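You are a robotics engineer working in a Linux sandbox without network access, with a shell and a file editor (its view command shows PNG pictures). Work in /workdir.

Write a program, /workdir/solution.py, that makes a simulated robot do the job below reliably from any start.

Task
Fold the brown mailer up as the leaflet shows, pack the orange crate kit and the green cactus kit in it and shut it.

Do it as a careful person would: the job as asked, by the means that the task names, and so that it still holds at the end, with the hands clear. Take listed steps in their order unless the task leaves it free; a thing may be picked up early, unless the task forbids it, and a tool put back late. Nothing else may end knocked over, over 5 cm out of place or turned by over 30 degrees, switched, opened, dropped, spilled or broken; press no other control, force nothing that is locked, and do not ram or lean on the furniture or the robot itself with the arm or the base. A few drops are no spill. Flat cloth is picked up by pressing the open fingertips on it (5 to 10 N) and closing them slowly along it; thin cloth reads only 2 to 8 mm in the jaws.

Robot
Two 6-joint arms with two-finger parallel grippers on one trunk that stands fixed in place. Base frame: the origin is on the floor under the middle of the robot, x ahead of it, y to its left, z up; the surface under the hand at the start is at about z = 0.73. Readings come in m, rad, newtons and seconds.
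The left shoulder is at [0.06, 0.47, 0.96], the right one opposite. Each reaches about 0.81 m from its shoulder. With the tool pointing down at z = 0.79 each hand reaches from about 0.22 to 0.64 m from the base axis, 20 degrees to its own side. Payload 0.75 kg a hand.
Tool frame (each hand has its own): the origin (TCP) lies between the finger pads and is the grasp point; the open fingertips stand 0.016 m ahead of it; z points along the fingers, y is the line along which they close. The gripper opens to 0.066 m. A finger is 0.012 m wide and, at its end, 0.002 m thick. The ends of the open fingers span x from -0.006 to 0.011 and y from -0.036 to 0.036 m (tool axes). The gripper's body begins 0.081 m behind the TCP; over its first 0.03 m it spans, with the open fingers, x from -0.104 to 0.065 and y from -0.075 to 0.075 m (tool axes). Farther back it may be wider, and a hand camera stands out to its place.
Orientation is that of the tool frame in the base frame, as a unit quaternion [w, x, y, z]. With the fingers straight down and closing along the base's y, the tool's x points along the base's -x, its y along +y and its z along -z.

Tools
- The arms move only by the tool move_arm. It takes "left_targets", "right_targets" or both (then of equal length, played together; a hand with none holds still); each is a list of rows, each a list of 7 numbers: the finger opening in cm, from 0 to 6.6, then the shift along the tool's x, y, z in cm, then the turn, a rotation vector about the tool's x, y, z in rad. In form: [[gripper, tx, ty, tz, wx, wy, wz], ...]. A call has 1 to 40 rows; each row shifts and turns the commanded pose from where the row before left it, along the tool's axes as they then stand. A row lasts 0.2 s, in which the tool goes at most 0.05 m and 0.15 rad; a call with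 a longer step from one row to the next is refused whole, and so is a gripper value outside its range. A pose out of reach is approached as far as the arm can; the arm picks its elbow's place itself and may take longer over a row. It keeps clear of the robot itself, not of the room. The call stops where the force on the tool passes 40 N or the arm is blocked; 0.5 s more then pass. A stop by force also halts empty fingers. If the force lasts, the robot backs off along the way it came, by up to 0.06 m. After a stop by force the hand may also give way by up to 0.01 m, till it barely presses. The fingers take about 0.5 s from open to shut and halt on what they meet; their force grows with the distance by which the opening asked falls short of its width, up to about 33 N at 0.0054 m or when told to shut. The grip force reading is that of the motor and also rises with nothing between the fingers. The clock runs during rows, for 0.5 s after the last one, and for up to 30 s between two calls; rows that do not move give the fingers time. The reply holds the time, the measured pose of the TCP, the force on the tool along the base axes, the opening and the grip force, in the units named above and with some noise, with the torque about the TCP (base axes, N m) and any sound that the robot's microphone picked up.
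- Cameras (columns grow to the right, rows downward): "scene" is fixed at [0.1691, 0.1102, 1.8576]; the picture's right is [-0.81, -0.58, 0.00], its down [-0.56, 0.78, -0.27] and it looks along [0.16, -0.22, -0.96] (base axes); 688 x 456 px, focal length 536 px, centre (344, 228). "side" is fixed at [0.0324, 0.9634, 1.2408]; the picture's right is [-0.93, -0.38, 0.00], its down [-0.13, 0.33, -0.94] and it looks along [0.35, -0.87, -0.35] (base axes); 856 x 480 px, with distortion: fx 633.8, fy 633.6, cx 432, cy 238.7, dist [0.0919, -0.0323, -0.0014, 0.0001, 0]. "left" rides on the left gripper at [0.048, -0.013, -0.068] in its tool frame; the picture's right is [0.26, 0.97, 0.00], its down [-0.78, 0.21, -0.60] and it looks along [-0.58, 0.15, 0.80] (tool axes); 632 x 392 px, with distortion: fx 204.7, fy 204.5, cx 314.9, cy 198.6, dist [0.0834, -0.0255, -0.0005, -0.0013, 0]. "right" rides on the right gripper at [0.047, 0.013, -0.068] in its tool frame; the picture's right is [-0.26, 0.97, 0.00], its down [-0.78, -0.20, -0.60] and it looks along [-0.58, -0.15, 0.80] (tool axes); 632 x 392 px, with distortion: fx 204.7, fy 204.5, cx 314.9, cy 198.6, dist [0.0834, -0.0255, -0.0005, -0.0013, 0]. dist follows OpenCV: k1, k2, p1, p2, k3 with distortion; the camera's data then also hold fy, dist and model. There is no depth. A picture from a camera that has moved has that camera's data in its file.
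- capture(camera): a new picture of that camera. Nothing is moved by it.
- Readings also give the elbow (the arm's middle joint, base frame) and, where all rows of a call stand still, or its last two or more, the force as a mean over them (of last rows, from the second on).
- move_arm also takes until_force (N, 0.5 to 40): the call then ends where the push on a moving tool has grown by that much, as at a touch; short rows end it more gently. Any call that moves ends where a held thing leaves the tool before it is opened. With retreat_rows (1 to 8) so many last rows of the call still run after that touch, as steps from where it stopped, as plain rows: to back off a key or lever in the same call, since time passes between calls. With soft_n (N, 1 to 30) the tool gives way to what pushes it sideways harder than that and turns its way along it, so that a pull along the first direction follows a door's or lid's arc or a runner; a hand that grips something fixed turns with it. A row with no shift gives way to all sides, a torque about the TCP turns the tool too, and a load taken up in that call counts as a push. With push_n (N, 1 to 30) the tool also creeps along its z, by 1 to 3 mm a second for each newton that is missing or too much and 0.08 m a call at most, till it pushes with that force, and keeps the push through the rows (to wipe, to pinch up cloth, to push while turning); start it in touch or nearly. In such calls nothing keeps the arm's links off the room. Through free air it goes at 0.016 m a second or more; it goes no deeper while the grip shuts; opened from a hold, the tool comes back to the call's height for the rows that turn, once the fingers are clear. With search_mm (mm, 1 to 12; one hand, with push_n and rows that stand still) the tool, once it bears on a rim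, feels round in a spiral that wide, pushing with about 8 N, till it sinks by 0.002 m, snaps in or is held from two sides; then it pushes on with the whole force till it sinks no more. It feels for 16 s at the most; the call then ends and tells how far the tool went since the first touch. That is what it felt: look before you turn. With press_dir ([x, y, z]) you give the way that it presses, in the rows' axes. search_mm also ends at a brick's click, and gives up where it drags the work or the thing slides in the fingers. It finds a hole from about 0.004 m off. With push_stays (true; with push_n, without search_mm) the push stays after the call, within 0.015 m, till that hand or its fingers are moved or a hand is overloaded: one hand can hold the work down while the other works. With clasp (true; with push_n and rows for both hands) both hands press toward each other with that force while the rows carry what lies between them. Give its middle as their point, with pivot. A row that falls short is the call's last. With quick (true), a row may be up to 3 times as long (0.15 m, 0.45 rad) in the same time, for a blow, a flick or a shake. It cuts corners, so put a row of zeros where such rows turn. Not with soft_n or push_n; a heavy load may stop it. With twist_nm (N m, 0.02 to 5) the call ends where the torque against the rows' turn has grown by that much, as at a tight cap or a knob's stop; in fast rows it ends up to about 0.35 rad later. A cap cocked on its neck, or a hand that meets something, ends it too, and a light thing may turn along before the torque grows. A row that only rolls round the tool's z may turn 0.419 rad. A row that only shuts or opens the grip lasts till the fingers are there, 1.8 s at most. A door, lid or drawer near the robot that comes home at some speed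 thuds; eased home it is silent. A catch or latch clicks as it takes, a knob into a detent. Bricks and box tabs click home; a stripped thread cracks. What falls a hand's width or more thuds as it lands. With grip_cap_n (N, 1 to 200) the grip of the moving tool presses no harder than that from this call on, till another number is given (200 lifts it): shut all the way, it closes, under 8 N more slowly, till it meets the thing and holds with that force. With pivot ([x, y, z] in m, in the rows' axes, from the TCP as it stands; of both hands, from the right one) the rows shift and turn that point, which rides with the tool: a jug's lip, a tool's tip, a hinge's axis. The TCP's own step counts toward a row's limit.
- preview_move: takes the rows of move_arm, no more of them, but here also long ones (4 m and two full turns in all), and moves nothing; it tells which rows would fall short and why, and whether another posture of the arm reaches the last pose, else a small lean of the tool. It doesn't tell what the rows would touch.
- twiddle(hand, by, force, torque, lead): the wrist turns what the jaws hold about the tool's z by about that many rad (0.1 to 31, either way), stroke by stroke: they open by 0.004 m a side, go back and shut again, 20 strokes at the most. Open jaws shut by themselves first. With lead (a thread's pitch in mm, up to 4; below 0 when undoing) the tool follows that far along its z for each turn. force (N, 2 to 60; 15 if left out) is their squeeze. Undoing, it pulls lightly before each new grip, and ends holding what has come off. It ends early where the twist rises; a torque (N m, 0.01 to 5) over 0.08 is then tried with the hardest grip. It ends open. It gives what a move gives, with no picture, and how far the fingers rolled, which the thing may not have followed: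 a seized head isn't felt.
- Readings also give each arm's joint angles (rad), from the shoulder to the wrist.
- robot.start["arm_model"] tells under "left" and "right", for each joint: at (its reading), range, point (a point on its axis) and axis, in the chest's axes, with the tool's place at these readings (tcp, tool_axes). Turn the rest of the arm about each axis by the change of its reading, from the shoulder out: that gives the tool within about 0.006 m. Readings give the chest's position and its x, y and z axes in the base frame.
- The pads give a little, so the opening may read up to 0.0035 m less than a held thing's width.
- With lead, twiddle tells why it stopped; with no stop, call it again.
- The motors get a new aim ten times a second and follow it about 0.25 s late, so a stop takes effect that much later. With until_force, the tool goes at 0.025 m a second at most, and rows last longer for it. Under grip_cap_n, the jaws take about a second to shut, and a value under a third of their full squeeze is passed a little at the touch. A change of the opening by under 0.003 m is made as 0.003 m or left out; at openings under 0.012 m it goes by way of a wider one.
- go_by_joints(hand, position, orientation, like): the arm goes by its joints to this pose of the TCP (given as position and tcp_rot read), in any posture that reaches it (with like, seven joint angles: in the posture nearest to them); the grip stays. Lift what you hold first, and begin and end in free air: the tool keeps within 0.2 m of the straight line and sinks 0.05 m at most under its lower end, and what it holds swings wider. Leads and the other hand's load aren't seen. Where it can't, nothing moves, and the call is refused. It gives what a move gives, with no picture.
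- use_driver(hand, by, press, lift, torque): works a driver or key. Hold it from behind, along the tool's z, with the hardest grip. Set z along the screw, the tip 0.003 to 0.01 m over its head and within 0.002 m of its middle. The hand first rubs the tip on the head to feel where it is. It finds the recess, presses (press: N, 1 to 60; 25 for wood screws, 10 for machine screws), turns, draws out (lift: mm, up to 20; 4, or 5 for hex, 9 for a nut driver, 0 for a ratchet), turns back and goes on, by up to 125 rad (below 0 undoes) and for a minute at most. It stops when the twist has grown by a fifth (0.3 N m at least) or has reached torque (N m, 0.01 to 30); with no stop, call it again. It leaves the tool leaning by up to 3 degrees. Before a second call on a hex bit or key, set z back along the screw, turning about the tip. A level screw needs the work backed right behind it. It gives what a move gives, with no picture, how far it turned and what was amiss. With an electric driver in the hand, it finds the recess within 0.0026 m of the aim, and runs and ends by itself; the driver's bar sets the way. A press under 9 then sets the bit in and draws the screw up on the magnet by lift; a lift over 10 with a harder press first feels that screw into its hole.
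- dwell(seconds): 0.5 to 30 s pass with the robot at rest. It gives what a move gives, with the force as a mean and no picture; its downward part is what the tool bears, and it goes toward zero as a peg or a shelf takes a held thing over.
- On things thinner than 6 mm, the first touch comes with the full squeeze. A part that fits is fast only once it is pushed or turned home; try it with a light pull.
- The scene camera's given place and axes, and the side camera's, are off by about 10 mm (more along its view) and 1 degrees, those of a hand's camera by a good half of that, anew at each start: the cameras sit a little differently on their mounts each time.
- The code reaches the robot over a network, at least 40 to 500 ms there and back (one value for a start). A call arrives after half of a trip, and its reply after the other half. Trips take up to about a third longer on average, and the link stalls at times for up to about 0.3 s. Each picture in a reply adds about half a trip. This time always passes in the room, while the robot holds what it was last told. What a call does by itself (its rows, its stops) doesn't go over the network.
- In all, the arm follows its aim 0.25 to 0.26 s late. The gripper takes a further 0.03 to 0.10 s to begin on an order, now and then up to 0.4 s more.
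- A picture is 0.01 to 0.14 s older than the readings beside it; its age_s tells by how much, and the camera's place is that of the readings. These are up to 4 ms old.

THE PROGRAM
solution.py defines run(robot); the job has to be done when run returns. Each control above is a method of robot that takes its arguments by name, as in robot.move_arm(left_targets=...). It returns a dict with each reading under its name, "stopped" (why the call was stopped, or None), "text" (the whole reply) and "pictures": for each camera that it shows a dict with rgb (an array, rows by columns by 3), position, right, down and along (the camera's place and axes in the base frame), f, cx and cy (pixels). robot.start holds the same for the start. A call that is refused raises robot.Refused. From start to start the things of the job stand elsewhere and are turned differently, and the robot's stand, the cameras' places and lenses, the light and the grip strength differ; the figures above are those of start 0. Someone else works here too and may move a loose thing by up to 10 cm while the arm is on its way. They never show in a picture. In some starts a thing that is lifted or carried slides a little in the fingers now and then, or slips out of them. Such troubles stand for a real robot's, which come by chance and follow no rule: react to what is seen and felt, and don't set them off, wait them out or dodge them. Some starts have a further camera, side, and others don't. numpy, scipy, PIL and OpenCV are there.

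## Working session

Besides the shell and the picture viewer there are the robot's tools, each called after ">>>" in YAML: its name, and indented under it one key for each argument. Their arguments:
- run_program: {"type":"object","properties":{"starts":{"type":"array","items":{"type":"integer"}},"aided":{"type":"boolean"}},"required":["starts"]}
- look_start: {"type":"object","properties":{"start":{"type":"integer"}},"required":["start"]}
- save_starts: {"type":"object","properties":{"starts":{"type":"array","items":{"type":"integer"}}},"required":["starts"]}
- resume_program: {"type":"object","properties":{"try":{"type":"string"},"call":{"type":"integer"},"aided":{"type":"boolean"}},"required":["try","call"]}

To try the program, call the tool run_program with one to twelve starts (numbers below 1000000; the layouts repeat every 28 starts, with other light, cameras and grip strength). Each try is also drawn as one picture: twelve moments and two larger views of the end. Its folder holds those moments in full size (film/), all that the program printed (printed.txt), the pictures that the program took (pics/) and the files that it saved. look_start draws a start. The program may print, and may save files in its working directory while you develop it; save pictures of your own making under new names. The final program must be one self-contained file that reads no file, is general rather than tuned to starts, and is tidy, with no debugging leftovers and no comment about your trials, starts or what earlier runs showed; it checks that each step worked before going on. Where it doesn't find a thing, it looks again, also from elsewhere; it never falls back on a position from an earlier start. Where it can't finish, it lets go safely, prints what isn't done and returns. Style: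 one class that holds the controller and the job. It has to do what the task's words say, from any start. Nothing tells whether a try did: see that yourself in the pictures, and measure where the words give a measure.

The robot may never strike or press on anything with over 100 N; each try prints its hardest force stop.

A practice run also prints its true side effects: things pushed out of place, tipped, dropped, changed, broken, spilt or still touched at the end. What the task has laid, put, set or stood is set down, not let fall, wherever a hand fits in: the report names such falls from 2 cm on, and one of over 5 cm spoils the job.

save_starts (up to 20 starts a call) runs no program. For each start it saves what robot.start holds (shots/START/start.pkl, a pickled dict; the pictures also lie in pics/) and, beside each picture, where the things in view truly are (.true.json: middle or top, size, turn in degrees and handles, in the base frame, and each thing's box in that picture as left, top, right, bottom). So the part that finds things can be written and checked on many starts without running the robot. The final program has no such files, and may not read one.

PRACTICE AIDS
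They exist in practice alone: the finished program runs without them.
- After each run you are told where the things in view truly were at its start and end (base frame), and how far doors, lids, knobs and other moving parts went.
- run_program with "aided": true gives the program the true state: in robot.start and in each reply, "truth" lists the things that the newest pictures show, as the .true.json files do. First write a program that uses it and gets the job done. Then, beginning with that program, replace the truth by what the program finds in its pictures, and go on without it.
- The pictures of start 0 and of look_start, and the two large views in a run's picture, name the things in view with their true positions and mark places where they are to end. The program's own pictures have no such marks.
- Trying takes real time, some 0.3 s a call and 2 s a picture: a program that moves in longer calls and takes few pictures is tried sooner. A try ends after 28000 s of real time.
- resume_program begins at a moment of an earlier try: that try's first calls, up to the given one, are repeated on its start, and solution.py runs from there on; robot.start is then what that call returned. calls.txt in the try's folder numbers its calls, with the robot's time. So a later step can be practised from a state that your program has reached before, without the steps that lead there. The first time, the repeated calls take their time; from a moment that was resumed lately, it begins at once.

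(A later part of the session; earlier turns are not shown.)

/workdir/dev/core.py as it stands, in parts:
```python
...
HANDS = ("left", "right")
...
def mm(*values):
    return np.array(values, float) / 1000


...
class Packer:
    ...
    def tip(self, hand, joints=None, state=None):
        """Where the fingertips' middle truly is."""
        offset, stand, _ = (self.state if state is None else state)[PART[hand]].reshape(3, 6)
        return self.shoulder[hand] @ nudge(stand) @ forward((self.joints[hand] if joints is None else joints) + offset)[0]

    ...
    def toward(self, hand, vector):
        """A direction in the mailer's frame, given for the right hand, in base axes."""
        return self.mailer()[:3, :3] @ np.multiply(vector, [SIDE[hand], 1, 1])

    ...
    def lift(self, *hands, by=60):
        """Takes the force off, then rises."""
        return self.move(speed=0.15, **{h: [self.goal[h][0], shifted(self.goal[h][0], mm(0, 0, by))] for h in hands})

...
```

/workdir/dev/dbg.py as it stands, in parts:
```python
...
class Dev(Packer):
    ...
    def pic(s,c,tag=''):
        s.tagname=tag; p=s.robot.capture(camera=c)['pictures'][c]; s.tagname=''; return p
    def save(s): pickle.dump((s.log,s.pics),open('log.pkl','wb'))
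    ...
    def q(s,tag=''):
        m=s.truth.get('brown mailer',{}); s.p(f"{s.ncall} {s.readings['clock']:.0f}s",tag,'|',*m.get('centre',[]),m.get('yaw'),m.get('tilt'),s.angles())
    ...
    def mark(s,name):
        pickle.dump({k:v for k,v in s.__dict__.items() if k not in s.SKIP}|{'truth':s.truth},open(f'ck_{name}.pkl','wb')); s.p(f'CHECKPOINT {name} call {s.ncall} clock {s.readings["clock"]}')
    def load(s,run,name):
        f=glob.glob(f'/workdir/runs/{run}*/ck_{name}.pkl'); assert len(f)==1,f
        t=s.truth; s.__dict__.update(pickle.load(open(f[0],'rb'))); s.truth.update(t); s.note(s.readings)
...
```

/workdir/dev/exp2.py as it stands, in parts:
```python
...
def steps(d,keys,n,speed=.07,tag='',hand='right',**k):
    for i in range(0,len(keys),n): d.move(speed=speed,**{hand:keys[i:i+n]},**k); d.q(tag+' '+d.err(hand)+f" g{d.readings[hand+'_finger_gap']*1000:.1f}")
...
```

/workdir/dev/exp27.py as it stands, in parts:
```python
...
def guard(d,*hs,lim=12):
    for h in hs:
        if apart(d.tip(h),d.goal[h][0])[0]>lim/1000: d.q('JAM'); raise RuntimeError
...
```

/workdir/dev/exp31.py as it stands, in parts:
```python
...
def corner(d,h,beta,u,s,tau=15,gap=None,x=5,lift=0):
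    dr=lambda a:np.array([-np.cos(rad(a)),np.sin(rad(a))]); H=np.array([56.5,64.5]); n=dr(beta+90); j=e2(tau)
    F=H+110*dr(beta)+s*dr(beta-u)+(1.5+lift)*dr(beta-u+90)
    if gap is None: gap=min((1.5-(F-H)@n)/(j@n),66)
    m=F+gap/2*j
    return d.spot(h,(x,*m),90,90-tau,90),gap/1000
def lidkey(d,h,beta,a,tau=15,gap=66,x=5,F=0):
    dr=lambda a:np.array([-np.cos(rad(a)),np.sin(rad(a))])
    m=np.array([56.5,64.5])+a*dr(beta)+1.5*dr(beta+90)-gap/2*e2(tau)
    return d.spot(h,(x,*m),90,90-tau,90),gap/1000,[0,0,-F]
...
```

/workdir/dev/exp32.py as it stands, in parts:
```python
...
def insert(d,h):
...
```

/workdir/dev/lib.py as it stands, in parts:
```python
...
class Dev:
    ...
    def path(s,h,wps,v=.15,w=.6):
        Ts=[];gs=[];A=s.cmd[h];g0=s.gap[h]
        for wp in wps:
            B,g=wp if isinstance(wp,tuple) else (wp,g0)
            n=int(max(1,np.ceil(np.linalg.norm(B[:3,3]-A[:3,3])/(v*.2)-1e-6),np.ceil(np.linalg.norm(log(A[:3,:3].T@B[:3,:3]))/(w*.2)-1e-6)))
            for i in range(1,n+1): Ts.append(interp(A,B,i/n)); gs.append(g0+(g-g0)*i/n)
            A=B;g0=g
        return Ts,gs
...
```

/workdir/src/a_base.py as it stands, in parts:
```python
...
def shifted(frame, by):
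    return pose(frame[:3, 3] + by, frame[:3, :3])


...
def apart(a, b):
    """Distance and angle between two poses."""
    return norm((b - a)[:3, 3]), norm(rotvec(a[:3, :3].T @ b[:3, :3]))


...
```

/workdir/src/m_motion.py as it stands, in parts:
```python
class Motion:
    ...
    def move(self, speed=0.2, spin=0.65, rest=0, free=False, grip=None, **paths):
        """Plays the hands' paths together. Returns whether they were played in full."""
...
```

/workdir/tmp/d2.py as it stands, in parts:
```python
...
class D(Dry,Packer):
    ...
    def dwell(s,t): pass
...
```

>>> resume_program:
  try: "070_start49"
  call: 325
  aided: true

```text
start 49: the program ran to its end; ended at 621 s after 11 calls; force stops 0; side effects: mailer lid is still touched; mailer flap is still touched; mailer left side is still touched; picture: runs/071_start49/film.png
truly, at the start (base frame, m): brown mailer middle [0.297, -0.045, 0.731], turned -93.0 degrees; orange crate kit middle [0.491, 0.193, 0.738], turned -96.0 degrees; brown mailer inside top [0.301, -0.046, 0.733], turned -93.0 degrees; green cactus kit middle [0.346, 0.296, 0.739], turned -103.0 degrees; pink-potted cactus middle [0.43, 0.365, 0.753], turned -81.0 degrees; blue-potted cactus middle [0.49, 0.365, 0.745], turned -63.0 degrees; yellow-potted cactus middle [0.49, 0.425, 0.747], turned -72.0 degrees; red-potted cactus middle [0.43, 0.425, 0.745], turned -90.0 degrees; white-potted cactus middle [0.55, 0.365, 0.749], turned -45.0 degrees; black-potted cactus middle [0.55, 0.425, 0.753], turned -54.0 degrees; bare slate base middle [0.487, 0.55, 0.738], turned -90.0 degrees; brown mailer front wall middle [0.209, -0.04, 0.731], turned to 0.0 degrees (shut 90.0, open 0.0); brown mailer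 right outer wall middle [0.29, -0.165, 0.731], turned to -0.0 degrees (shut 90.0, open 0.0); brown mailer back wall middle [0.385, -0.051, 0.731], turned to -0.0 degrees (shut 90.0, open 0.0); brown mailer right front ear middle [0.204, -0.15, 0.731], turned to -0.0 degrees (shut 90.0, open 0.0); brown mailer right wall top middle [0.288, -0.2, 0.731], turned to 0.0 degrees (shut 90.0, open 0.0)
truly, at the end (base frame, m): brown mailer middle [0.363, -0.022, 0.731], turned -96.0 degrees; orange crate kit middle [0.349, -0.05, 0.741], turned 174.0 degrees; brown mailer inside top [0.367, -0.023, 0.733], turned -96.0 degrees; green cactus kit middle [0.355, 0.005, 0.742], turned 174.0 degrees; brown mailer tuck flap middle [0.353, -0.021, 0.867], turned to 121.2 degrees (shut 90.0, open 0.0); brown mailer left wall top middle [0.372, 0.061, 0.794], turned to 92.6 degrees (shut 90.0, open 0.0); brown mailer left lid wing middle [0.381, 0.055, 0.832], turned to 84.7 degrees (shut 90.0, open 0.0); brown mailer lid middle [0.393, -0.026, 0.843], turned to 27.4 degrees (shut 90.0, open 0.0); brown mailer left outer wall middle [0.373, 0.065, 0.763], turned to 90.4 degrees (shut 90.0, open 0.0); brown mailer left inner wall middle [0.372, 0.059, 0.763], turned to 87.8 degrees (shut 90.0, open 0.0); brown mailer left back ear middle [0.403, 0.059, 0.761], turned to 90.0 degrees (shut 90.0, open 0.0); brown mailer right lid wing middle [0.364, -0.103, 0.833], turned to 81.7 degrees (shut 90.0, open 0.0); brown mailer right wall top middle [0.354, -0.107, 0.794], turned to 93.2 degrees (shut 90.0, open 0.0); brown mailer front wall middle [0.307, -0.016, 0.763], turned to 89.4 degrees (shut 90.0, open 0.0); brown mailer back wall middle [0.419, -0.029, 0.763], turned to 90.5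 degrees (shut 90.0, open 0.0); brown mailer right inner wall middle [0.354, -0.104, 0.763], turned to 87.2 degrees (shut 90.0, open 0.0)
truly, parts that move: brown mailer front wall turns from 90 (shut) to 0 (open) degrees: 0 at the start, 0 to 89.4 on the way, 89.4 at the end; brown mailer right outer wall turns from 90 (shut) to 0 (open) degrees: -0 at the start, -0 to 89.6 on the way, 89.6 at the end; brown mailer back wall turns from 90 (shut) to 0 (open) degrees: -0 at the start, -0 to 91.1 on the way, 90.5 at the end; brown mailer right front ear turns from 90 (shut) to 0 (open) degrees: -0 at the start, -0 to 89.5 on the way, 89.5 at the end; brown mailer right wall top turns from 90 (shut) to 0 (open) degrees: 0 at the start, 0 to 93.2 on the way, 93.2 at the end; brown mailer right lid wing turns from 90 (shut) to 0 (open) degrees: -4.6 at the start, -4.6 to 88.1 on the way, 81.7 at the end; brown mailer left lid wing turns from 90 (shut) to 0 (open) degrees: 0.1 at the start, -0.9 to 90.9 on the way, 84.7 at the end; brown mailer left wall top turns from 90 (shut) to 0 (open) degrees: 80.9 at the start, 80.9 to 92.6 on the way, 92.6 at the end
```

```bash
cd /workdir; dev/K 71 | sed -E 's/ [bf]w=[0-9]+//g'
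```

```text
327 607s held l e[5.9 1.4 -4.2] F[-7.2 8.2 19.2] | 0.363 -0.022 -96.0 0 llw=82 lid=22 rlw=80 tf=34
330 613s r e[0.6 0.3 -4.6] F[9.9 13.5 0.] g65.9 | 0.363 -0.022 -96.0 0 llw=82 lid=21 rlw=79 tf=42
331 614s r e[1. 1. 0.7] F[0.7 2.3 4.9] g65.9 | 0.363 -0.022 -96.0 0 llw=83 lid=22 rlw=79 tf=55
332 615s r e[2.4 0.9 3.6] F[0.9 1.3 5.8] g56.3 | 0.363 -0.022 -96.0 0 llw=83 lid=22 rlw=80 tf=71
333 616s r e[3.2 1.3 4.3] F[2.7 1.3 7.5] g44.7 | 0.363 -0.022 -96.0 0 llw=83 lid=23 rlw=80 tf=94
334 618s r e[6.1 1.1 7.1] F[7.6 7.4 5.1] g48.0 | 0.363 -0.022 -96.0 0 llw=84 lid=24 rlw=80 tf=105
335 620s r e[11.2 0.8 12.2] F[7. 5.8 6.2] g45.8 | 0.363 -0.022 -96.0 0 llw=84 lid=26 rlw=81 tf=114
336 621s r e[15. 1. 16.9] F[7.6 5.9 9.6] g46.2 | 0.363 -0.022 -96.0 0 llw=85 lid=27 rlw=82 tf=121
336 621s JAM | 0.363 -0.022 -96.0 0 llw=85 lid=27 rlw=82 tf=121
```

```bash
cd /workdir; ls runs/071_start49 runs/071_start49/film; python3 - <<'EOF'
import cv2
a=cv2.imread('/workdir/runs/071_start49/film.png'); print(a.shape); cv2.imwrite('/workdir/tmp/a.png',a[600:])
EOF
cat > /tmp/t.py <<'EOF'
import pickle,numpy as np
for run in('067','070','071'):
    log,pics=pickle.load(open(f'/workdir/runs/{run}_start49/log.pkl','rb'))
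    print(run)
    for r in log[-12:]:
        t={x['name'].replace('brown mailer ',''):x for x in r.get('truth',[])}
        print(round(r['clock']),np.round(np.array(r['left_position'])*1000,1),r['left_ft_force'],{k:t[k]['now'] for k in('lid','left lid wing','right lid wing','left wall top','right wall top') if k in t})
EOF
python3 /tmp/t.py | cut -c1-200
```

```text
runs/071_start49:
calls.txt
film
film.png
log.pkl
log.txt
p_00_right.png
pics
printed.txt
solution.py

runs/071_start49/film:
00_573s.png
01_573s.png
02_573s.png
03_605s.png
04_605s.png
05_605s.png
06_605s.png
07_605s.png
08_605s.png
09_621s.png
10_621s.png
11_621s.png
(1000, 1280, 3)
067
568 [338.5 176.1 923.2] [6.3, -5.8, -1.4] {'left lid wing': 82.7, 'right lid wing': 82.3, 'left wall top': 80.9, 'right wall top': 82.5}
573 [349.2 100.4 852.7] [-5.2, 4.6, 3.1] {'lid': 23.0, 'left lid wing': 82.7, 'right lid wing': 82.3, 'left wall top': 80.9, 'right wall top': 82.5}
575 [346.5  66.5 804.7] [-4.2, 6.4, 16.6] {'lid': 22.8, 'left lid wing': 82.8, 'right lid wing': 82.2, 'left wall top': 80.9, 'right wall top': 82.5}
576 [346.5  66.3 804.7] [-4.7, 6.4, 15.4] {'lid': 21.7, 'left lid wing': 81.5, 'right lid wing': 79.6, 'left wall top': 80.9, 'right wall top': 82.5}
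577 [346.5  66.1 804.7] [-4.2, 6.1, 16.0] {'lid': 19.8, 'left lid wing': 80.6, 'right lid wing': 78.6, 'left wall top': 80.9, 'right wall top': 82.5}
579 [346.7  65.7 804.5] [-3.3, 5.3, 15.2] {'lid': 38.6, 'left lid wing': 87.6, 'right lid wing': 87.3, 'left wall top': 93.5, 'right wall top': 95.0}
580 [346.8  65.6 804.5] [-3.0, 5.5, 15.1] {'lid': 45.2, 'left lid wing': 88.5, 'right lid wing': 87.9, 'left wall top': 93.5, 'right wall top': 95.0}
582 [347.6  65.6 804.6] [-3.1, 5.4, 14.7] {'lid': 51.8, 'left lid wing': 88.8, 'right lid wing': 87.9, 'left wall top': 93.5, 'right wall top': 95.0}
584 [349.1  66.8 803.6] [-3.0, 4.4, 14.2] {'left lid wing': 89.0, 'right lid wing': 87.9, 'left wall top': 93.5, 'right wall top': 95.0}
585 [349.3  67.  803.1] [-2.2, 4.5, 13.3] {'left lid wing': 88.9, 'right lid wing': 87.9, 'left wall top': 93.5, 'right wall top': 95.0}
586 [349.3  66.9 803.1] [-1.7, 5.0, 13.0] {'left lid wing': 88.7, 'right lid wing': 87.9, 'left wall top': 93.5, 'right wall top': 95.0}
588 [349.5  66.8 803.3] [-1.0, 2.7, 14.2] {'left lid wing': 88.6, 'right lid wing': 87.9, 'left wall top': 93.5, 'right wall top': 95.0}
070
591 [336.7  47.7 818.6] [1.5, -1.7, 3.1] {'lid': 48.6, 'left lid wing': 90.9, 'right lid wing': 88.1, 'left wall top': 80.9, 'right wall top': 82.6}
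592 [348.3  49.4 850. ] [-0.6, -2.3, -7.4] {'lid': 45.1, 'left lid wing': 87.8, 'right lid wing': 87.8, 'left wall top': 80.9, 'right wall top': 82.6}
595 [350.3  49.  851.9] [1.1, -3.7, -5.0] {'lid': 22.1, 'left lid wing': 82.2, 'right lid wing': 79.7, 'left wall top': 80.9, 'right wall top': 82.6}
596 [290.5  57.8 872. ] [2.5, -8.5, -4.3] {'left lid wing': 80.6, 'right lid wing': 79.6, 'left wall top': 80.9, 'right wall top': 82.6}
600 [333.4 178.5 923.4] [6.4, -5.8, -1.8] {'left lid wing': 80.6, 'right lid wing': 79.6, 'left wall top': 80.9, 'right wall top': 82.6}
605 [359.1 105.2 837.3] [-6.1, 4.9, 2.8] {'lid': 21.7, 'left lid wing': 80.6, 'right lid wing': 79.6, 'left wall top': 80.9, 'right wall top': 82.6}
607 [354.6  81.4 798.6] [-4.5, 7.3, 19.7] {'lid': 21.5, 'left lid wing': 82.0, 'right lid wing': 79.5, 'left wall top': 80.9, 'right wall top': 82.6}
612 [354.8  80.9 798.5] [-2.5, 4.7, 20.0] {'lid': 21.3, 'left lid wing': 82.5, 'right lid wing': 79.3, 'left wall top': 80.9, 'right wall top': 82.6}
614 [354.8  80.7 798.5] [-3.1, 4.1, 20.5] {'lid': 21.2, 'left lid wing': 82.4, 'right lid wing': 79.2, 'left wall top': 80.9, 'right wall top': 82.6}
615 [354.9  80.7 798.4] [-3.6, 4.9, 20.0] {'lid': 22.3, 'left lid wing': 83.1, 'right lid wing': 79.8, 'left wall top': 80.9, 'right wall top': 82.6}
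617 [355.   80.7 798.3] [-3.2, 4.5, 19.6] {'lid': 22.6, 'left lid wing': 83.2, 'right lid wing': 79.8, 'left wall top': 81.3, 'right wall top': 82.6}
618 [355.2  80.7 798.2] [-2.8, 5.3, 18.6] {'lid': 29.6, 'left lid wing': 85.9, 'right lid wing': 83.1, 'left wall top': 94.4, 'right wall top': 95.0}
071
600 [333.2 178.7 923.5] [5.7, -5.4, -1.5] {'left lid wing': 80.6, 'right lid wing': 79.6, 'left wall top': 80.9, 'right wall top': 82.6}
605 [358.2 105.5 836.9] [-4.7, 5.0, 2.4] {'lid': 21.7, 'left lid wing': 80.6, 'right lid wing': 79.6, 'left wall top': 80.9, 'right wall top': 82.6}
607 [355.7  81.2 798.5] [-7.2, 8.2, 19.2] {'lid': 21.6, 'left lid wing': 82.5, 'right lid wing': 79.5, 'left wall top': 80.9, 'right wall top': 82.6}
611 [355.9  81.  798.4] [-5.3, 6.1, 18.8] {'lid': 21.3, 'left lid wing': 82.5, 'right lid wing': 79.3, 'left wall top': 80.9, 'right wall top': 82.6}
613 [356.   80.9 798.4] [-5.6, 7.4, 19.0] {'lid': 21.3, 'left lid wing': 82.5, 'right lid wing': 79.2, 'left wall top': 80.9, 'right wall top': 82.6}
614 [356.   80.9 798.4] [-4.1, 7.2, 18.8] {'lid': 21.7, 'left lid wing': 82.6, 'right lid wing': 79.4, 'left wall top': 80.9, 'right wall top': 82.6}
615 [356.1  80.9 798.3] [-4.5, 7.6, 18.7] {'lid': 22.4, 'left lid wing': 83.0, 'right lid wing': 79.7, 'left wall top': 80.9, 'right wall top': 82.6}
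616 [356.2  80.9 798.3] [-4.9, 6.4, 19.7] {'lid': 23.2, 'left lid wing': 83.2, 'right lid wing': 79.9, 'left wall top': 81.4, 'right wall top': 82.6}
618 [356.2  80.8 798.3] [-4.3, 6.5, 19.1] {'lid': 23.7, 'left lid wing': 83.5, 'right lid wing': 80.2, 'left wall top': 82.6, 'right wall top': 83.4}
620 [356.3  80.9 798.2] [-4.5, 6.6, 19.6] {'lid': 25.9, 'left lid wing': 84.3, 'right lid wing': 81.2, 'left wall top': 88.5, 'right wall top': 89.2}
621 [356.3  80.9 798.1] [-4.8, 7.1, 19.3] {'lid': 27.3, 'left lid wing': 84.6, 'right lid wing': 81.6, 'left wall top': 92.4, 'right wall top': 92.9}
```

View /workdir/tmp/a.png

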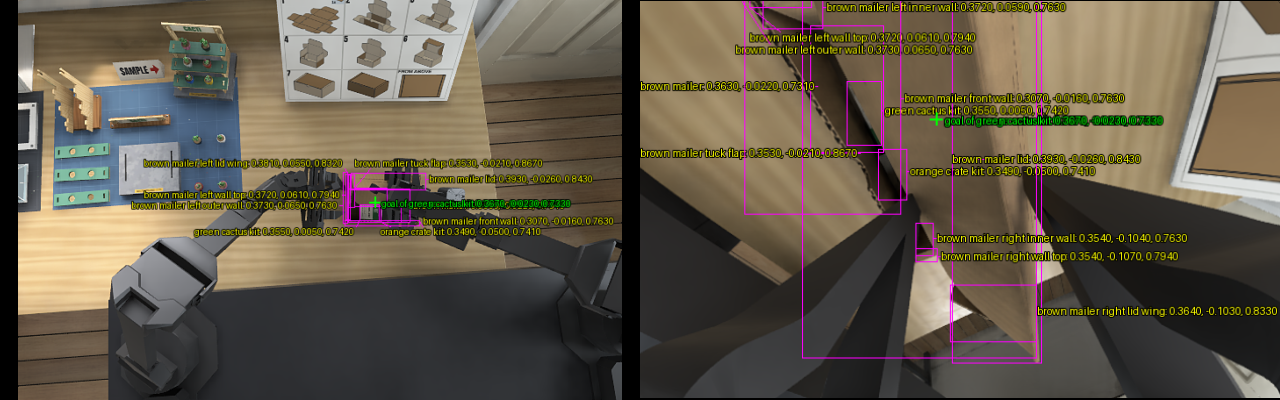

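```bash
cd /workdir; cat >> dev/exp32.py <<'EOF'
def through(d,h):
    o=HANDS[h=='left']; k=lambda *a,**kw:corner(d,h,*a,**kw); R=d.goal[o][0]
    d.fold.update(lid=48,tuck=115)
    for F in (3,6,9):
        T,g=k(42,115,38,11); steps(d,[(T,g,d.toward(h,[0,-.7*F,-.7*F]))],1,hand=h,rest=1)
        if apart(d.tip(h),T)[0]<.01: break
    for key in ((42,115,38,11),(35,118,36,15),(28,116,33,15),(22,112,29,15)):
        d.fold.update(lid=90-key[0],tuck=key[1]); steps(d,[k(*key)],1,hand=h,speed=.05); guard(d,h,lim=18)
    d.mark('in'); d.pic(h); d.fold.update(lid=90,tuck=90)
    steps(d,[lidkey(d,h,22,62),lidkey(d,h,12,66,10),lidkey(d,h,4,68,5),lidkey(d,h,0,68,3,F=4),lidkey(d,h,0,68,3,F=10)],1,hand=h,speed=.05,rest=1)
    d.lift(h,by=60); d.q('up'); d.move(speed=.1,**{o:[R,shifted(R,d.toward(o,mm(30,0,40)))]}); d.q('shut'); d.dwell(10); d.q('later'); d.pic(h); d.pic('scene'); d.mark('shut')
EOF
cat > solution.py <<'EOF'
import sys; sys.path.insert(0,'/workdir/dev')
from dbg import *
import exp32 as X
def run(robot):
    d=Dev(robot)
    try:
        d.load('070_start49','lowered'); d.ncall=325; d.heard=''
        try: X.insert(d,'right')
        except RuntimeError: X.through(d,'right')
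    except RuntimeError: pass
    finally: d.save()
EOF
```

```text
(no output)
```

>>> resume_program:
  try: "070_start49"
  call: 325
  aided: true

```text
start 49: the program ran to its end; ended at 651 s after 30 calls; force stops 0; side effects: none; picture: runs/072_start49/film.png
truly, at the start (base frame, m): brown mailer middle [0.297, -0.045, 0.731], turned -93.0 degrees; orange crate kit middle [0.491, 0.193, 0.738], turned -96.0 degrees; brown mailer inside top [0.301, -0.046, 0.733], turned -93.0 degrees; green cactus kit middle [0.346, 0.296, 0.739], turned -103.0 degrees; pink-potted cactus middle [0.43, 0.365, 0.753], turned -81.0 degrees; blue-potted cactus middle [0.49, 0.365, 0.745], turned -63.0 degrees; yellow-potted cactus middle [0.49, 0.425, 0.747], turned -72.0 degrees; red-potted cactus middle [0.43, 0.425, 0.745], turned -90.0 degrees; white-potted cactus middle [0.55, 0.365, 0.749], turned -45.0 degrees; black-potted cactus middle [0.55, 0.425, 0.753], turned -54.0 degrees; bare slate base middle [0.487, 0.55, 0.738], turned -90.0 degrees; brown mailer front wall middle [0.209, -0.04, 0.731], turned to 0.0 degrees (shut 90.0, open 0.0); brown mailer right outer wall middle [0.29, -0.165, 0.731], turned to -0.0 degrees (shut 90.0, open 0.0); brown mailer back wall middle [0.385, -0.051, 0.731], turned to -0.0 degrees (shut 90.0, open 0.0); brown mailer right front ear middle [0.204, -0.15, 0.731], turned to -0.0 degrees (shut 90.0, open 0.0); brown mailer right wall top middle [0.288, -0.2, 0.731], turned to 0.0 degrees (shut 90.0, open 0.0)
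truly, at the end (base frame, m): brown mailer middle [0.363, -0.024, 0.732], turned -97.0 degrees; orange crate kit middle [0.349, -0.051, 0.741], turned 174.0 degrees; green cactus kit middle [0.355, 0.004, 0.742], turned 173.0 degrees; brown mailer left wall top middle [0.373, 0.061, 0.794], turned to 93.1 degrees (shut 90.0, open 0.0); brown mailer lid middle [0.364, -0.024, 0.801], turned to 82.3 degrees (shut 90.0, open 0.0); brown mailer left lid wing middle [0.37, 0.054, 0.778], turned to 88.8 degrees (shut 90.0, open 0.0); brown mailer tuck flap middle [0.31, -0.017, 0.779], turned to 96.6 degrees (shut 90.0, open 0.0); brown mailer left outer wall middle [0.373, 0.064, 0.763], turned to 89.6 degrees (shut 90.0, open 0.0); brown mailer left inner wall middle [0.372, 0.057, 0.763], turned to 86.3 degrees (shut 90.0, open 0.0); brown mailer left front ear middle [0.341, 0.065, 0.762], turned to 89.5 degrees (shut 90.0, open 0.0); brown mailer front wall middle [0.307, -0.017, 0.763], turned to 89.6 degrees (shut 90.0, open 0.0); brown mailer right wall top middle [0.353, -0.108, 0.794], turned to 94.9 degrees (shut 90.0, open 0.0); brown mailer right lid wing middle [0.352, -0.101, 0.778], turned to 88.0 degrees (shut 90.0, open 0.0); brown mailer right inner wall middle [0.354, -0.105, 0.763], turned to 85.4 degrees (shut 90.0, open 0.0); brown mailer right outer wall middle [0.353, -0.112, 0.763], turned to 89.6 degrees (shut 90.0, open 0.0); brown mailer back wall middle [0.419, -0.03, 0.763], turned to 91.2 degrees (shut 90.0, open 0.0)
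truly, parts that move: brown mailer front wall turns from 90 (shut) to 0 (open) degrees: 0 at the start, 0 to 90.1 on the way, 89.6 at the end; brown mailer right outer wall turns from 90 (shut) to 0 (open) degrees: -0 at the start, -0 to 89.6 on the way, 89.6 at the end; brown mailer back wall turns from 90 (shut) to 0 (open) degrees: -0 at the start, -0 to 91.2 on the way, 91.2 at the end; brown mailer right front ear turns from 90 (shut) to 0 (open) degrees: -0 at the start, -0 to 89.5 on the way, 89.5 at the end; brown mailer right wall top turns from 90 (shut) to 0 (open) degrees: 0 at the start, 0 to 95 on the way, 94.9 at the end; brown mailer left lid wing turns from 90 (shut) to 0 (open) degrees: 80.6 at the start, 80.6 to 88.9 on the way, 88.8 at the end; brown mailer right lid wing turns from 90 (shut) to 0 (open) degrees: 79.6 at the start, 79.2 to 88 on the way, 88 at the end; brown mailer left wall top turns from 90 (shut) to 0 (open) degrees: 80.9 at the start, 80.9 to 94.2 on the way, 93.1 at the end
```

```bash
cd /workdir; dev/K 72 | sed -E 's/ [bf]w=[0-9]+//g' | tail -n +7
```

```text
335 619s r e[11.5 1. 12.2] F[7.6 5.4 6.5] g45.6 | 0.363 -0.022 -96.0 0 llw=84 lid=26 rlw=81 tf=115
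336 620s r e[15.1 1. 17.] F[7.4 5.6 9.4] g46.1 | 0.363 -0.022 -96.0 0 llw=85 lid=27 rlw=82 tf=121
336 620s JAM | 0.363 -0.022 -96.0 0 llw=85 lid=27 rlw=82 tf=121
337 621s r e[11.8 1.2 15.3] F[7.2 1. 9.6] g46.5 | 0.363 -0.022 -96.0 0 llw=86 lid=30 rlw=83 tf=119
 STOPPED stopped in row 2 (right hand): the held thing left the tool; the commanded pose is now the measured one
339 625s r e[-18.9 9.8 2.7] F[-0.4 -5.3 2.7] g44.7 | 0.363 -0.023 -97.0 0 llw=88 lid=53 rlw=88 tf=84
340 626s r e[-27. 12.8 -0.9] F[1.7 -1.9 3.4] g44.5 | 0.363 -0.023 -97.0 0 llw=88 lid=59 rlw=88 tf=68
341 627s r e[-15.4 8.9 -0.8] F[-2.8 0.9 -1.8] g44.4 | 0.363 -0.023 -97.0 0 llw=88 lid=55 rlw=88 tf=91
342 628s r e[-7.4 7.9 1.6] F[1.8 9.2 2.5] g44.4 | 0.363 -0.023 -97.0 0 llw=88 lid=56 rlw=88 tf=106
343 629s r e[-4.7 7.5 5.1] F[-2.5 -4.9 5.6] g46.1 | 0.363 -0.023 -97.0 0 llw=88 lid=58 rlw=88 tf=107
344 631s r e[-2.7 6.7 4.7] F[0.2 1.8 6.3] g48.3 | 0.363 -0.023 -97.0 0 llw=88 lid=63 rlw=88 tf=107
CHECKPOINT in call 344 clock 630.6
346 632s r e[3.8 2.4 1.4] F[6.7 10.2 -1.6] g65.9 | 0.363 -0.023 -97.0 0 llw=88 lid=63 rlw=88 tf=106
347 633s r e[9.6 2. 8.7] F[-2.7 -7.5 4.3] g65.9 | 0.363 -0.024 -97.0 0 llw=88 lid=65 rlw=88 tf=105
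348 634s r e[9.2 2. 6.6] F[-3.8 -8.9 5.1] g65.9 | 0.363 -0.024 -97.0 0 llw=89 lid=76 rlw=88 tf=101
349 636s r e[7.6 1.6 5.3] F[-3. -6.9 7.9] g65.9 | 0.363 -0.024 -97.0 0 llw=89 lid=82 rlw=88 tf=96
350 637s r e[7.7 1.7 5.] F[2.7 4.2 12.8] g65.9 | 0.363 -0.024 -97.0 0 llw=89 lid=82 rlw=88 tf=96
351 638s up | 0.363 -0.024 -97.0 0 llw=89 lid=82 rlw=88 tf=97
352 640s shut | 0.363 -0.024 -97.0 0 llw=89 lid=82 rlw=88 tf=97
353 651s later | 0.363 -0.024 -97.0 0 llw=89 lid=82 rlw=88 tf=97
CHECKPOINT shut call 355 clock 650.8
```

```bash
cd /workdir; ls; ls dev src; wc -l src/*.py dev/*.py | tail -60; ls runs/072_start49 | head -50
```

```text
dev
pics
runs
shots
solution.py
src
start0
tmp
dev:
D
DF
K
L
__pycache__
build.py
core.py
dbg.py
exp1.py
exp10.py
exp11.py
exp12.py
exp13.py
exp14.py
exp15.py
exp16.py
exp17.py
exp18.py
exp19.py
exp2.py
exp20.py
exp21.py
exp22.py
exp23.py
exp24.py
exp25.py
exp26.py
exp27.py
exp28.py
exp29.py
exp3.py
exp30.py
exp31.py
exp32.py
exp4.py
exp5.py
exp6.py
exp7.py
exp8.py
exp9.py
flat.py
geo.py
kin.py
lib.py
mock.py
tile.py

src:
a_base.py
b_mailer.py
c_vision.py
l_init.py
m_motion.py
n_seeing.py
o_hands.py
   109 src/a_base.py
    98 src/b_mailer.py
   129 src/c_vision.py
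     8 src/l_init.py
   115 src/m_motion.py
   109 src/n_seeing.py
    88 src/o_hands.py
    13 dev/build.py
   664 dev/core.py
    71 dev/dbg.py
    59 dev/exp1.py
    21 dev/exp10.py
    32 dev/exp11.py
    27 dev/exp12.py
    25 dev/exp13.py
    27 dev/exp14.py
    56 dev/exp15.py
    29 dev/exp16.py
    38 dev/exp17.py
    78 dev/exp18.py
    22 dev/exp19.py
    52 dev/exp2.py
    46 dev/exp20.py
    10 dev/exp21.py
    38 dev/exp22.py
    23 dev/exp23.py
    21 dev/exp24.py
    13 dev/exp25.py
    14 dev/exp26.py
    23 dev/exp27.py
    26 dev/exp28.py
    12 dev/exp29.py
    63 dev/exp3.py
    13 dev/exp30.py
    35 dev/exp31.py
    33 dev/exp32.py
    77 dev/exp4.py
   117 dev/exp5.py
   151 dev/exp6.py
    58 dev/exp7.py
    44 dev/exp8.py
    48 dev/exp9.py
    71 dev/flat.py
   137 dev/geo.py
    16 dev/kin.py
   143 dev/lib.py
    10 dev/mock.py
    18 dev/tile.py
  3130 total
calls.txt
ck_in.pkl
ck_shut.pkl
film
film.png
log.pkl
log.txt
p_00_right.png
p_01_right.png
p_02_right.png
p_03_scene.png
pics
printed.txt
solution.py
```

```bash
cd /workdir; cat dev/exp32.py; cat dev/exp31.py; cat dev/exp28.py | sed -n '/^def press/,/^def /p'
```

```text
from exp31 import *
def wings(d,heading=254,lid=52,tilt=5,top=90,pt=(112,189),leave=32):
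    d.sync(); d.readfold('back','lid','tuck','left wing','right wing'); l0=d.fold['lid']
    def at(h,a,l,back=0,deep=0):
        return nip(d,h,'wing',np.add(pt,(deep,0)),heading,{'wing':a,'lid':l})@pose(rotation=turn(0,-SIDE[h]*tilt*np.clip((a-83)/(top-83),0,1)))@pose(mm(0,0,-back))
    w={h:d.fold.get(own(h,'wing'),0) for h in HANDS}
    d.fly(gap=.04,**{h:[at(h,w[h],l0,55),at(h,w[h],l0)] for h in HANDS}); d.move(rest=5,**{h:(at(h,w[h],l0),0) for h in HANDS}); d.q('pinched '+G(d,'left')+G(d,'right'))
    def both(keys,tag): d.move(speed=.07,**{h:[at(h,*k(h)) for k in keys] for h in HANDS}); d.fold.update({own(h,'wing'):keys[-1](h)[0] for h in HANDS},lid=keys[-1]('left')[1]); d.q(tag+' '+G(d,'left')+d.err('left')+d.err('right')); guard(d,*HANDS)
    both([lambda h,s=s:(w[h]+s*(top-w[h]),l0) for s in np.linspace(0,1,9)],'in')
    for a,b in((l0,25),(25,lid)): both([lambda h,l=l:(top,l) for l in np.linspace(a,b,5)[1:]],'down')
    both([lambda h,s=s:(top+s*(84-top),lid+s*(leave-lid)) for s in np.linspace(0,1,5)[1:]],'up')
    d.move(rest=2,**{h:[(at(h,84,leave),.018)] for h in HANDS}); d.q('let go'); d.move(speed=.1,**{h:[at(h,84,leave,10,20),at(h,84,leave,50,30)] for h in HANDS}); d.q('lowered')
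    d.fly(**{h:[shifted(at(h,84,leave,55,30),d.toward(h,mm(60,0,15))),d.spot(h,(190,-50,180),170,55,45)] for h in HANDS}); d.q('away'); d.mark('lowered')
def insert(d,h):
    o=HANDS[h=='left']; d.sync(); d.readfold('back','lid','tuck','left wing','right wing'); R=rim(d,o); d.sync(); d.readfold('back','lid','tuck')
    b0,u0=90-d.fold['lid'],d.fold['tuck']; k=lambda *a,**kw:corner(d,h,*a,**kw)
    d.fly(gap=OPEN,**{h:[d.spot(h,(120,-40,220),120,75,90),k(b0,u0,40,4,gap=66,lift=20)[0]]}); d.pic(h)
    for key in ((b0,u0+5,40,4),(b0,60,40,2),(b0,80,40,0),(b0-2,98,40,0),(58,104,40,3),(50,110,39,7),(42,115,38,11),(35,118,36,15),(28,116,33,15),(22,112,29,15)):
        d.fold.update(lid=90-key[0],tuck=key[1]); steps(d,[k(*key,gap=66 if key[1]<65 else 56 if key[1]<85 else None)],1,hand=h,speed=.05); guard(d,h,lim=18)
    d.mark('in'); d.pic(h); d.fold.update(lid=90,tuck=90)
    steps(d,[lidkey(d,h,22,62),lidkey(d,h,12,66,10),lidkey(d,h,4,68,5),lidkey(d,h,0,68,3,F=4),lidkey(d,h,0,68,3,F=10)],1,hand=h,speed=.05,rest=1)
    d.lift(h,by=60); d.q('up'); d.move(speed=.1,**{o:[R,shifted(R,d.toward(o,mm(30,0,40)))]}); d.q('shut'); d.dwell(10); d.q('later'); d.pic(h); d.pic('scene'); d.mark('shut')
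def through(d,h):
    o=HANDS[h=='left']; k=lambda *a,**kw:corner(d,h,*a,**kw); R=d.goal[o][0]
    d.fold.update(lid=48,tuck=115)
    for F in (3,6,9):
        T,g=k(42,115,38,11); steps(d,[(T,g,d.toward(h,[0,-.7*F,-.7*F]))],1,hand=h,rest=1)
        if apart(d.tip(h),T)[0]<.01: break
    for key in ((42,115,38,11),(35,118,36,15),(28,116,33,15),(22,112,29,15)):
        d.fold.update(lid=90-key[0],tuck=key[1]); steps(d,[k(*key)],1,hand=h,speed=.05); guard(d,h,lim=18)
    d.mark('in'); d.pic(h); d.fold.update(lid=90,tuck=90)
    steps(d,[lidkey(d,h,22,62),lidkey(d,h,12,66,10),lidkey(d,h,4,68,5),lidkey(d,h,0,68,3,F=4),lidkey(d,h,0,68,3,F=10)],1,hand=h,speed=.05,rest=1)
    d.lift(h,by=60); d.q('up'); d.move(speed=.1,**{o:[R,shifted(R,d.toward(o,mm(30,0,40)))]}); d.q('shut'); d.dwell(10); d.q('later'); d.pic(h); d.pic('scene'); d.mark('shut')
from exp29 import *
import exp29
def pretuck(d,h,top=90,heading=190,up=-1,H=(22,-10,165,62,180)):
    o=HANDS[h=='left']; d.sync(); d.readfold('back','lid','tuck'); l0,u0=d.fold['lid'],d.fold['tuck']
    at=lambda a,back=0:nip(d,h,'tuck',(55,254),heading,{'tuck':a},up,back)
    d.fly(gap=.03,**{o:[d.spot(o,(130,-20,150),*H[2:]),d.spot(o,(H[0]+25,H[1]-5,90),*H[2:])]})
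    hold2(d,o,d.spot(o,(*H[:2],21),*H[2:]),gap=.026,force=14); d.q('held '+d.err(o)); d.sync()
    d.fly(gap=.045,**{h:[shifted(at(u0,70),mm(0,0,20)),at(u0,50)]}); d.move(speed=.1,**{h:at(u0)}); d.grip(h,0); d.q('pinched '+G(d,h)+d.err(h))
    steps(d,[at(a) for a in np.linspace(u0,top,10)[1:]],3,hand=h); r=.6*(top-15); guard(d,h,lim=20)
    steps(d,[at(a) for a in np.linspace(top,r,6)[1:]],6,hand=h); d.grip(h,.03); d.move(speed=.15,**{h:at(r,70)}); d.fold['tuck']=r
    d.lift(o,by=40); d.fly(**{h:d.spot(h,(200,20,200),180,70,45),o:[d.spot(o,(130,-30,140),*H[2:]),d.spot(o,(200,-20,200),180,70,45)]}); d.q('pretucked'); d.mark('pretucked')
def wings(d): exp29.wings(d,250,48,9,93,(114,187))
def corner(d,h,beta,u,s,tau=15,gap=None,x=5,lift=0):
    dr=lambda a:np.array([-np.cos(rad(a)),np.sin(rad(a))]); H=np.array([56.5,64.5]); n=dr(beta+90); j=e2(tau)
    F=H+110*dr(beta)+s*dr(beta-u)+(1.5+lift)*dr(beta-u+90)
    if gap is None: gap=min((1.5-(F-H)@n)/(j@n),66)
    m=F+gap/2*j
    return d.spot(h,(x,*m),90,90-tau,90),gap/1000
def lidkey(d,h,beta,a,tau=15,gap=66,x=5,F=0):
    dr=lambda a:np.array([-np.cos(rad(a)),np.sin(rad(a))])
    m=np.array([56.5,64.5])+a*dr(beta)+1.5*dr(beta+90)-gap/2*e2(tau)
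    return d.spot(h,(x,*m),90,90-tau,90),gap/1000,[0,0,-F]
def rim(d,o,F=18):
    R=d.spot(o,(84,-10,67),180,50,180)
    d.fly(gap=.05,**{o:[d.spot(o,(170,-30,140),180,55,120),shifted(R,d.toward(o,mm(25,0,35)))]})
    d.move(speed=.06,**{o:[shifted(R,d.toward(o,mm(2,0,8))),R,(R,.05,[0,0,-F])]}); d.q('held '+d.err(o)); return R
def insert(d,h):
    o=HANDS[h=='left']; d.sync(); d.readfold('back','lid','tuck','left wing','right wing'); R=rim(d,o); d.sync(); d.readfold('back','lid','tuck')
    b0,u0=90-d.fold['lid'],d.fold['tuck']; k=lambda *a,**kw:corner(d,h,*a,**kw)
    d.fly(gap=OPEN,**{h:[d.spot(h,(120,-40,230),120,65,90),k(b0,u0,44,gap=66,lift=22)[0]]}); d.pic(h)
    for key in ((b0,u0,44),(56,u0+5,44),(48,60,44),(44,72,43),(41,85,42),(38,100,40),(36,110,38),(35,118,36),(28,116,33),(22,112,29)):
        d.fold.update(lid=90-key[0],tuck=key[1]); steps(d,[k(*key,gap=66 if key[1]<65 else None)],1,hand=h,speed=.05); guard(d,h,lim=15)
    d.mark('in'); d.pic(h); d.fold.update(lid=90,tuck=90)
    steps(d,[lidkey(d,h,22,62),lidkey(d,h,12,66,10),lidkey(d,h,4,68,5),lidkey(d,h,0,68,3,F=4),lidkey(d,h,0,68,3,F=10)],1,hand=h,speed=.05,rest=1)
    d.lift(h,by=60); d.q('up'); d.move(speed=.1,**{o:[R,shifted(R,d.toward(o,mm(30,0,40)))]}); d.q('shut'); d.dwell(10); d.q('later'); d.pic(h); d.pic('scene'); d.mark('shut')
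def press(d,h):
    d.sync(); d.readfold('lid'); l0=d.fold['lid']
    at=lambda l,off=0:d.spot(h,d.on(h,'lid',(10,119.5+92,-1-off),{'lid':l}),180,70,90)
    d.fly(gap=0,**{h:[shifted(at(l0,20),d.toward(h,mm(130,0,40))),at(l0,20)]}); steps(d,[at(l) for l in np.linspace(l0,84,4)],2,hand=h,speed=.05); guard(d,h,lim=15)
    steps(d,[at(90),(at(90),0,[0,0,-6]),(at(90),0,[0,0,-12])],1,hand=h,speed=.04,rest=2); d.lift(h,by=80); d.q('shut'); d.dwell(10); d.q('later'); d.pic(h); d.pic('scene'); d.mark('shut')
```

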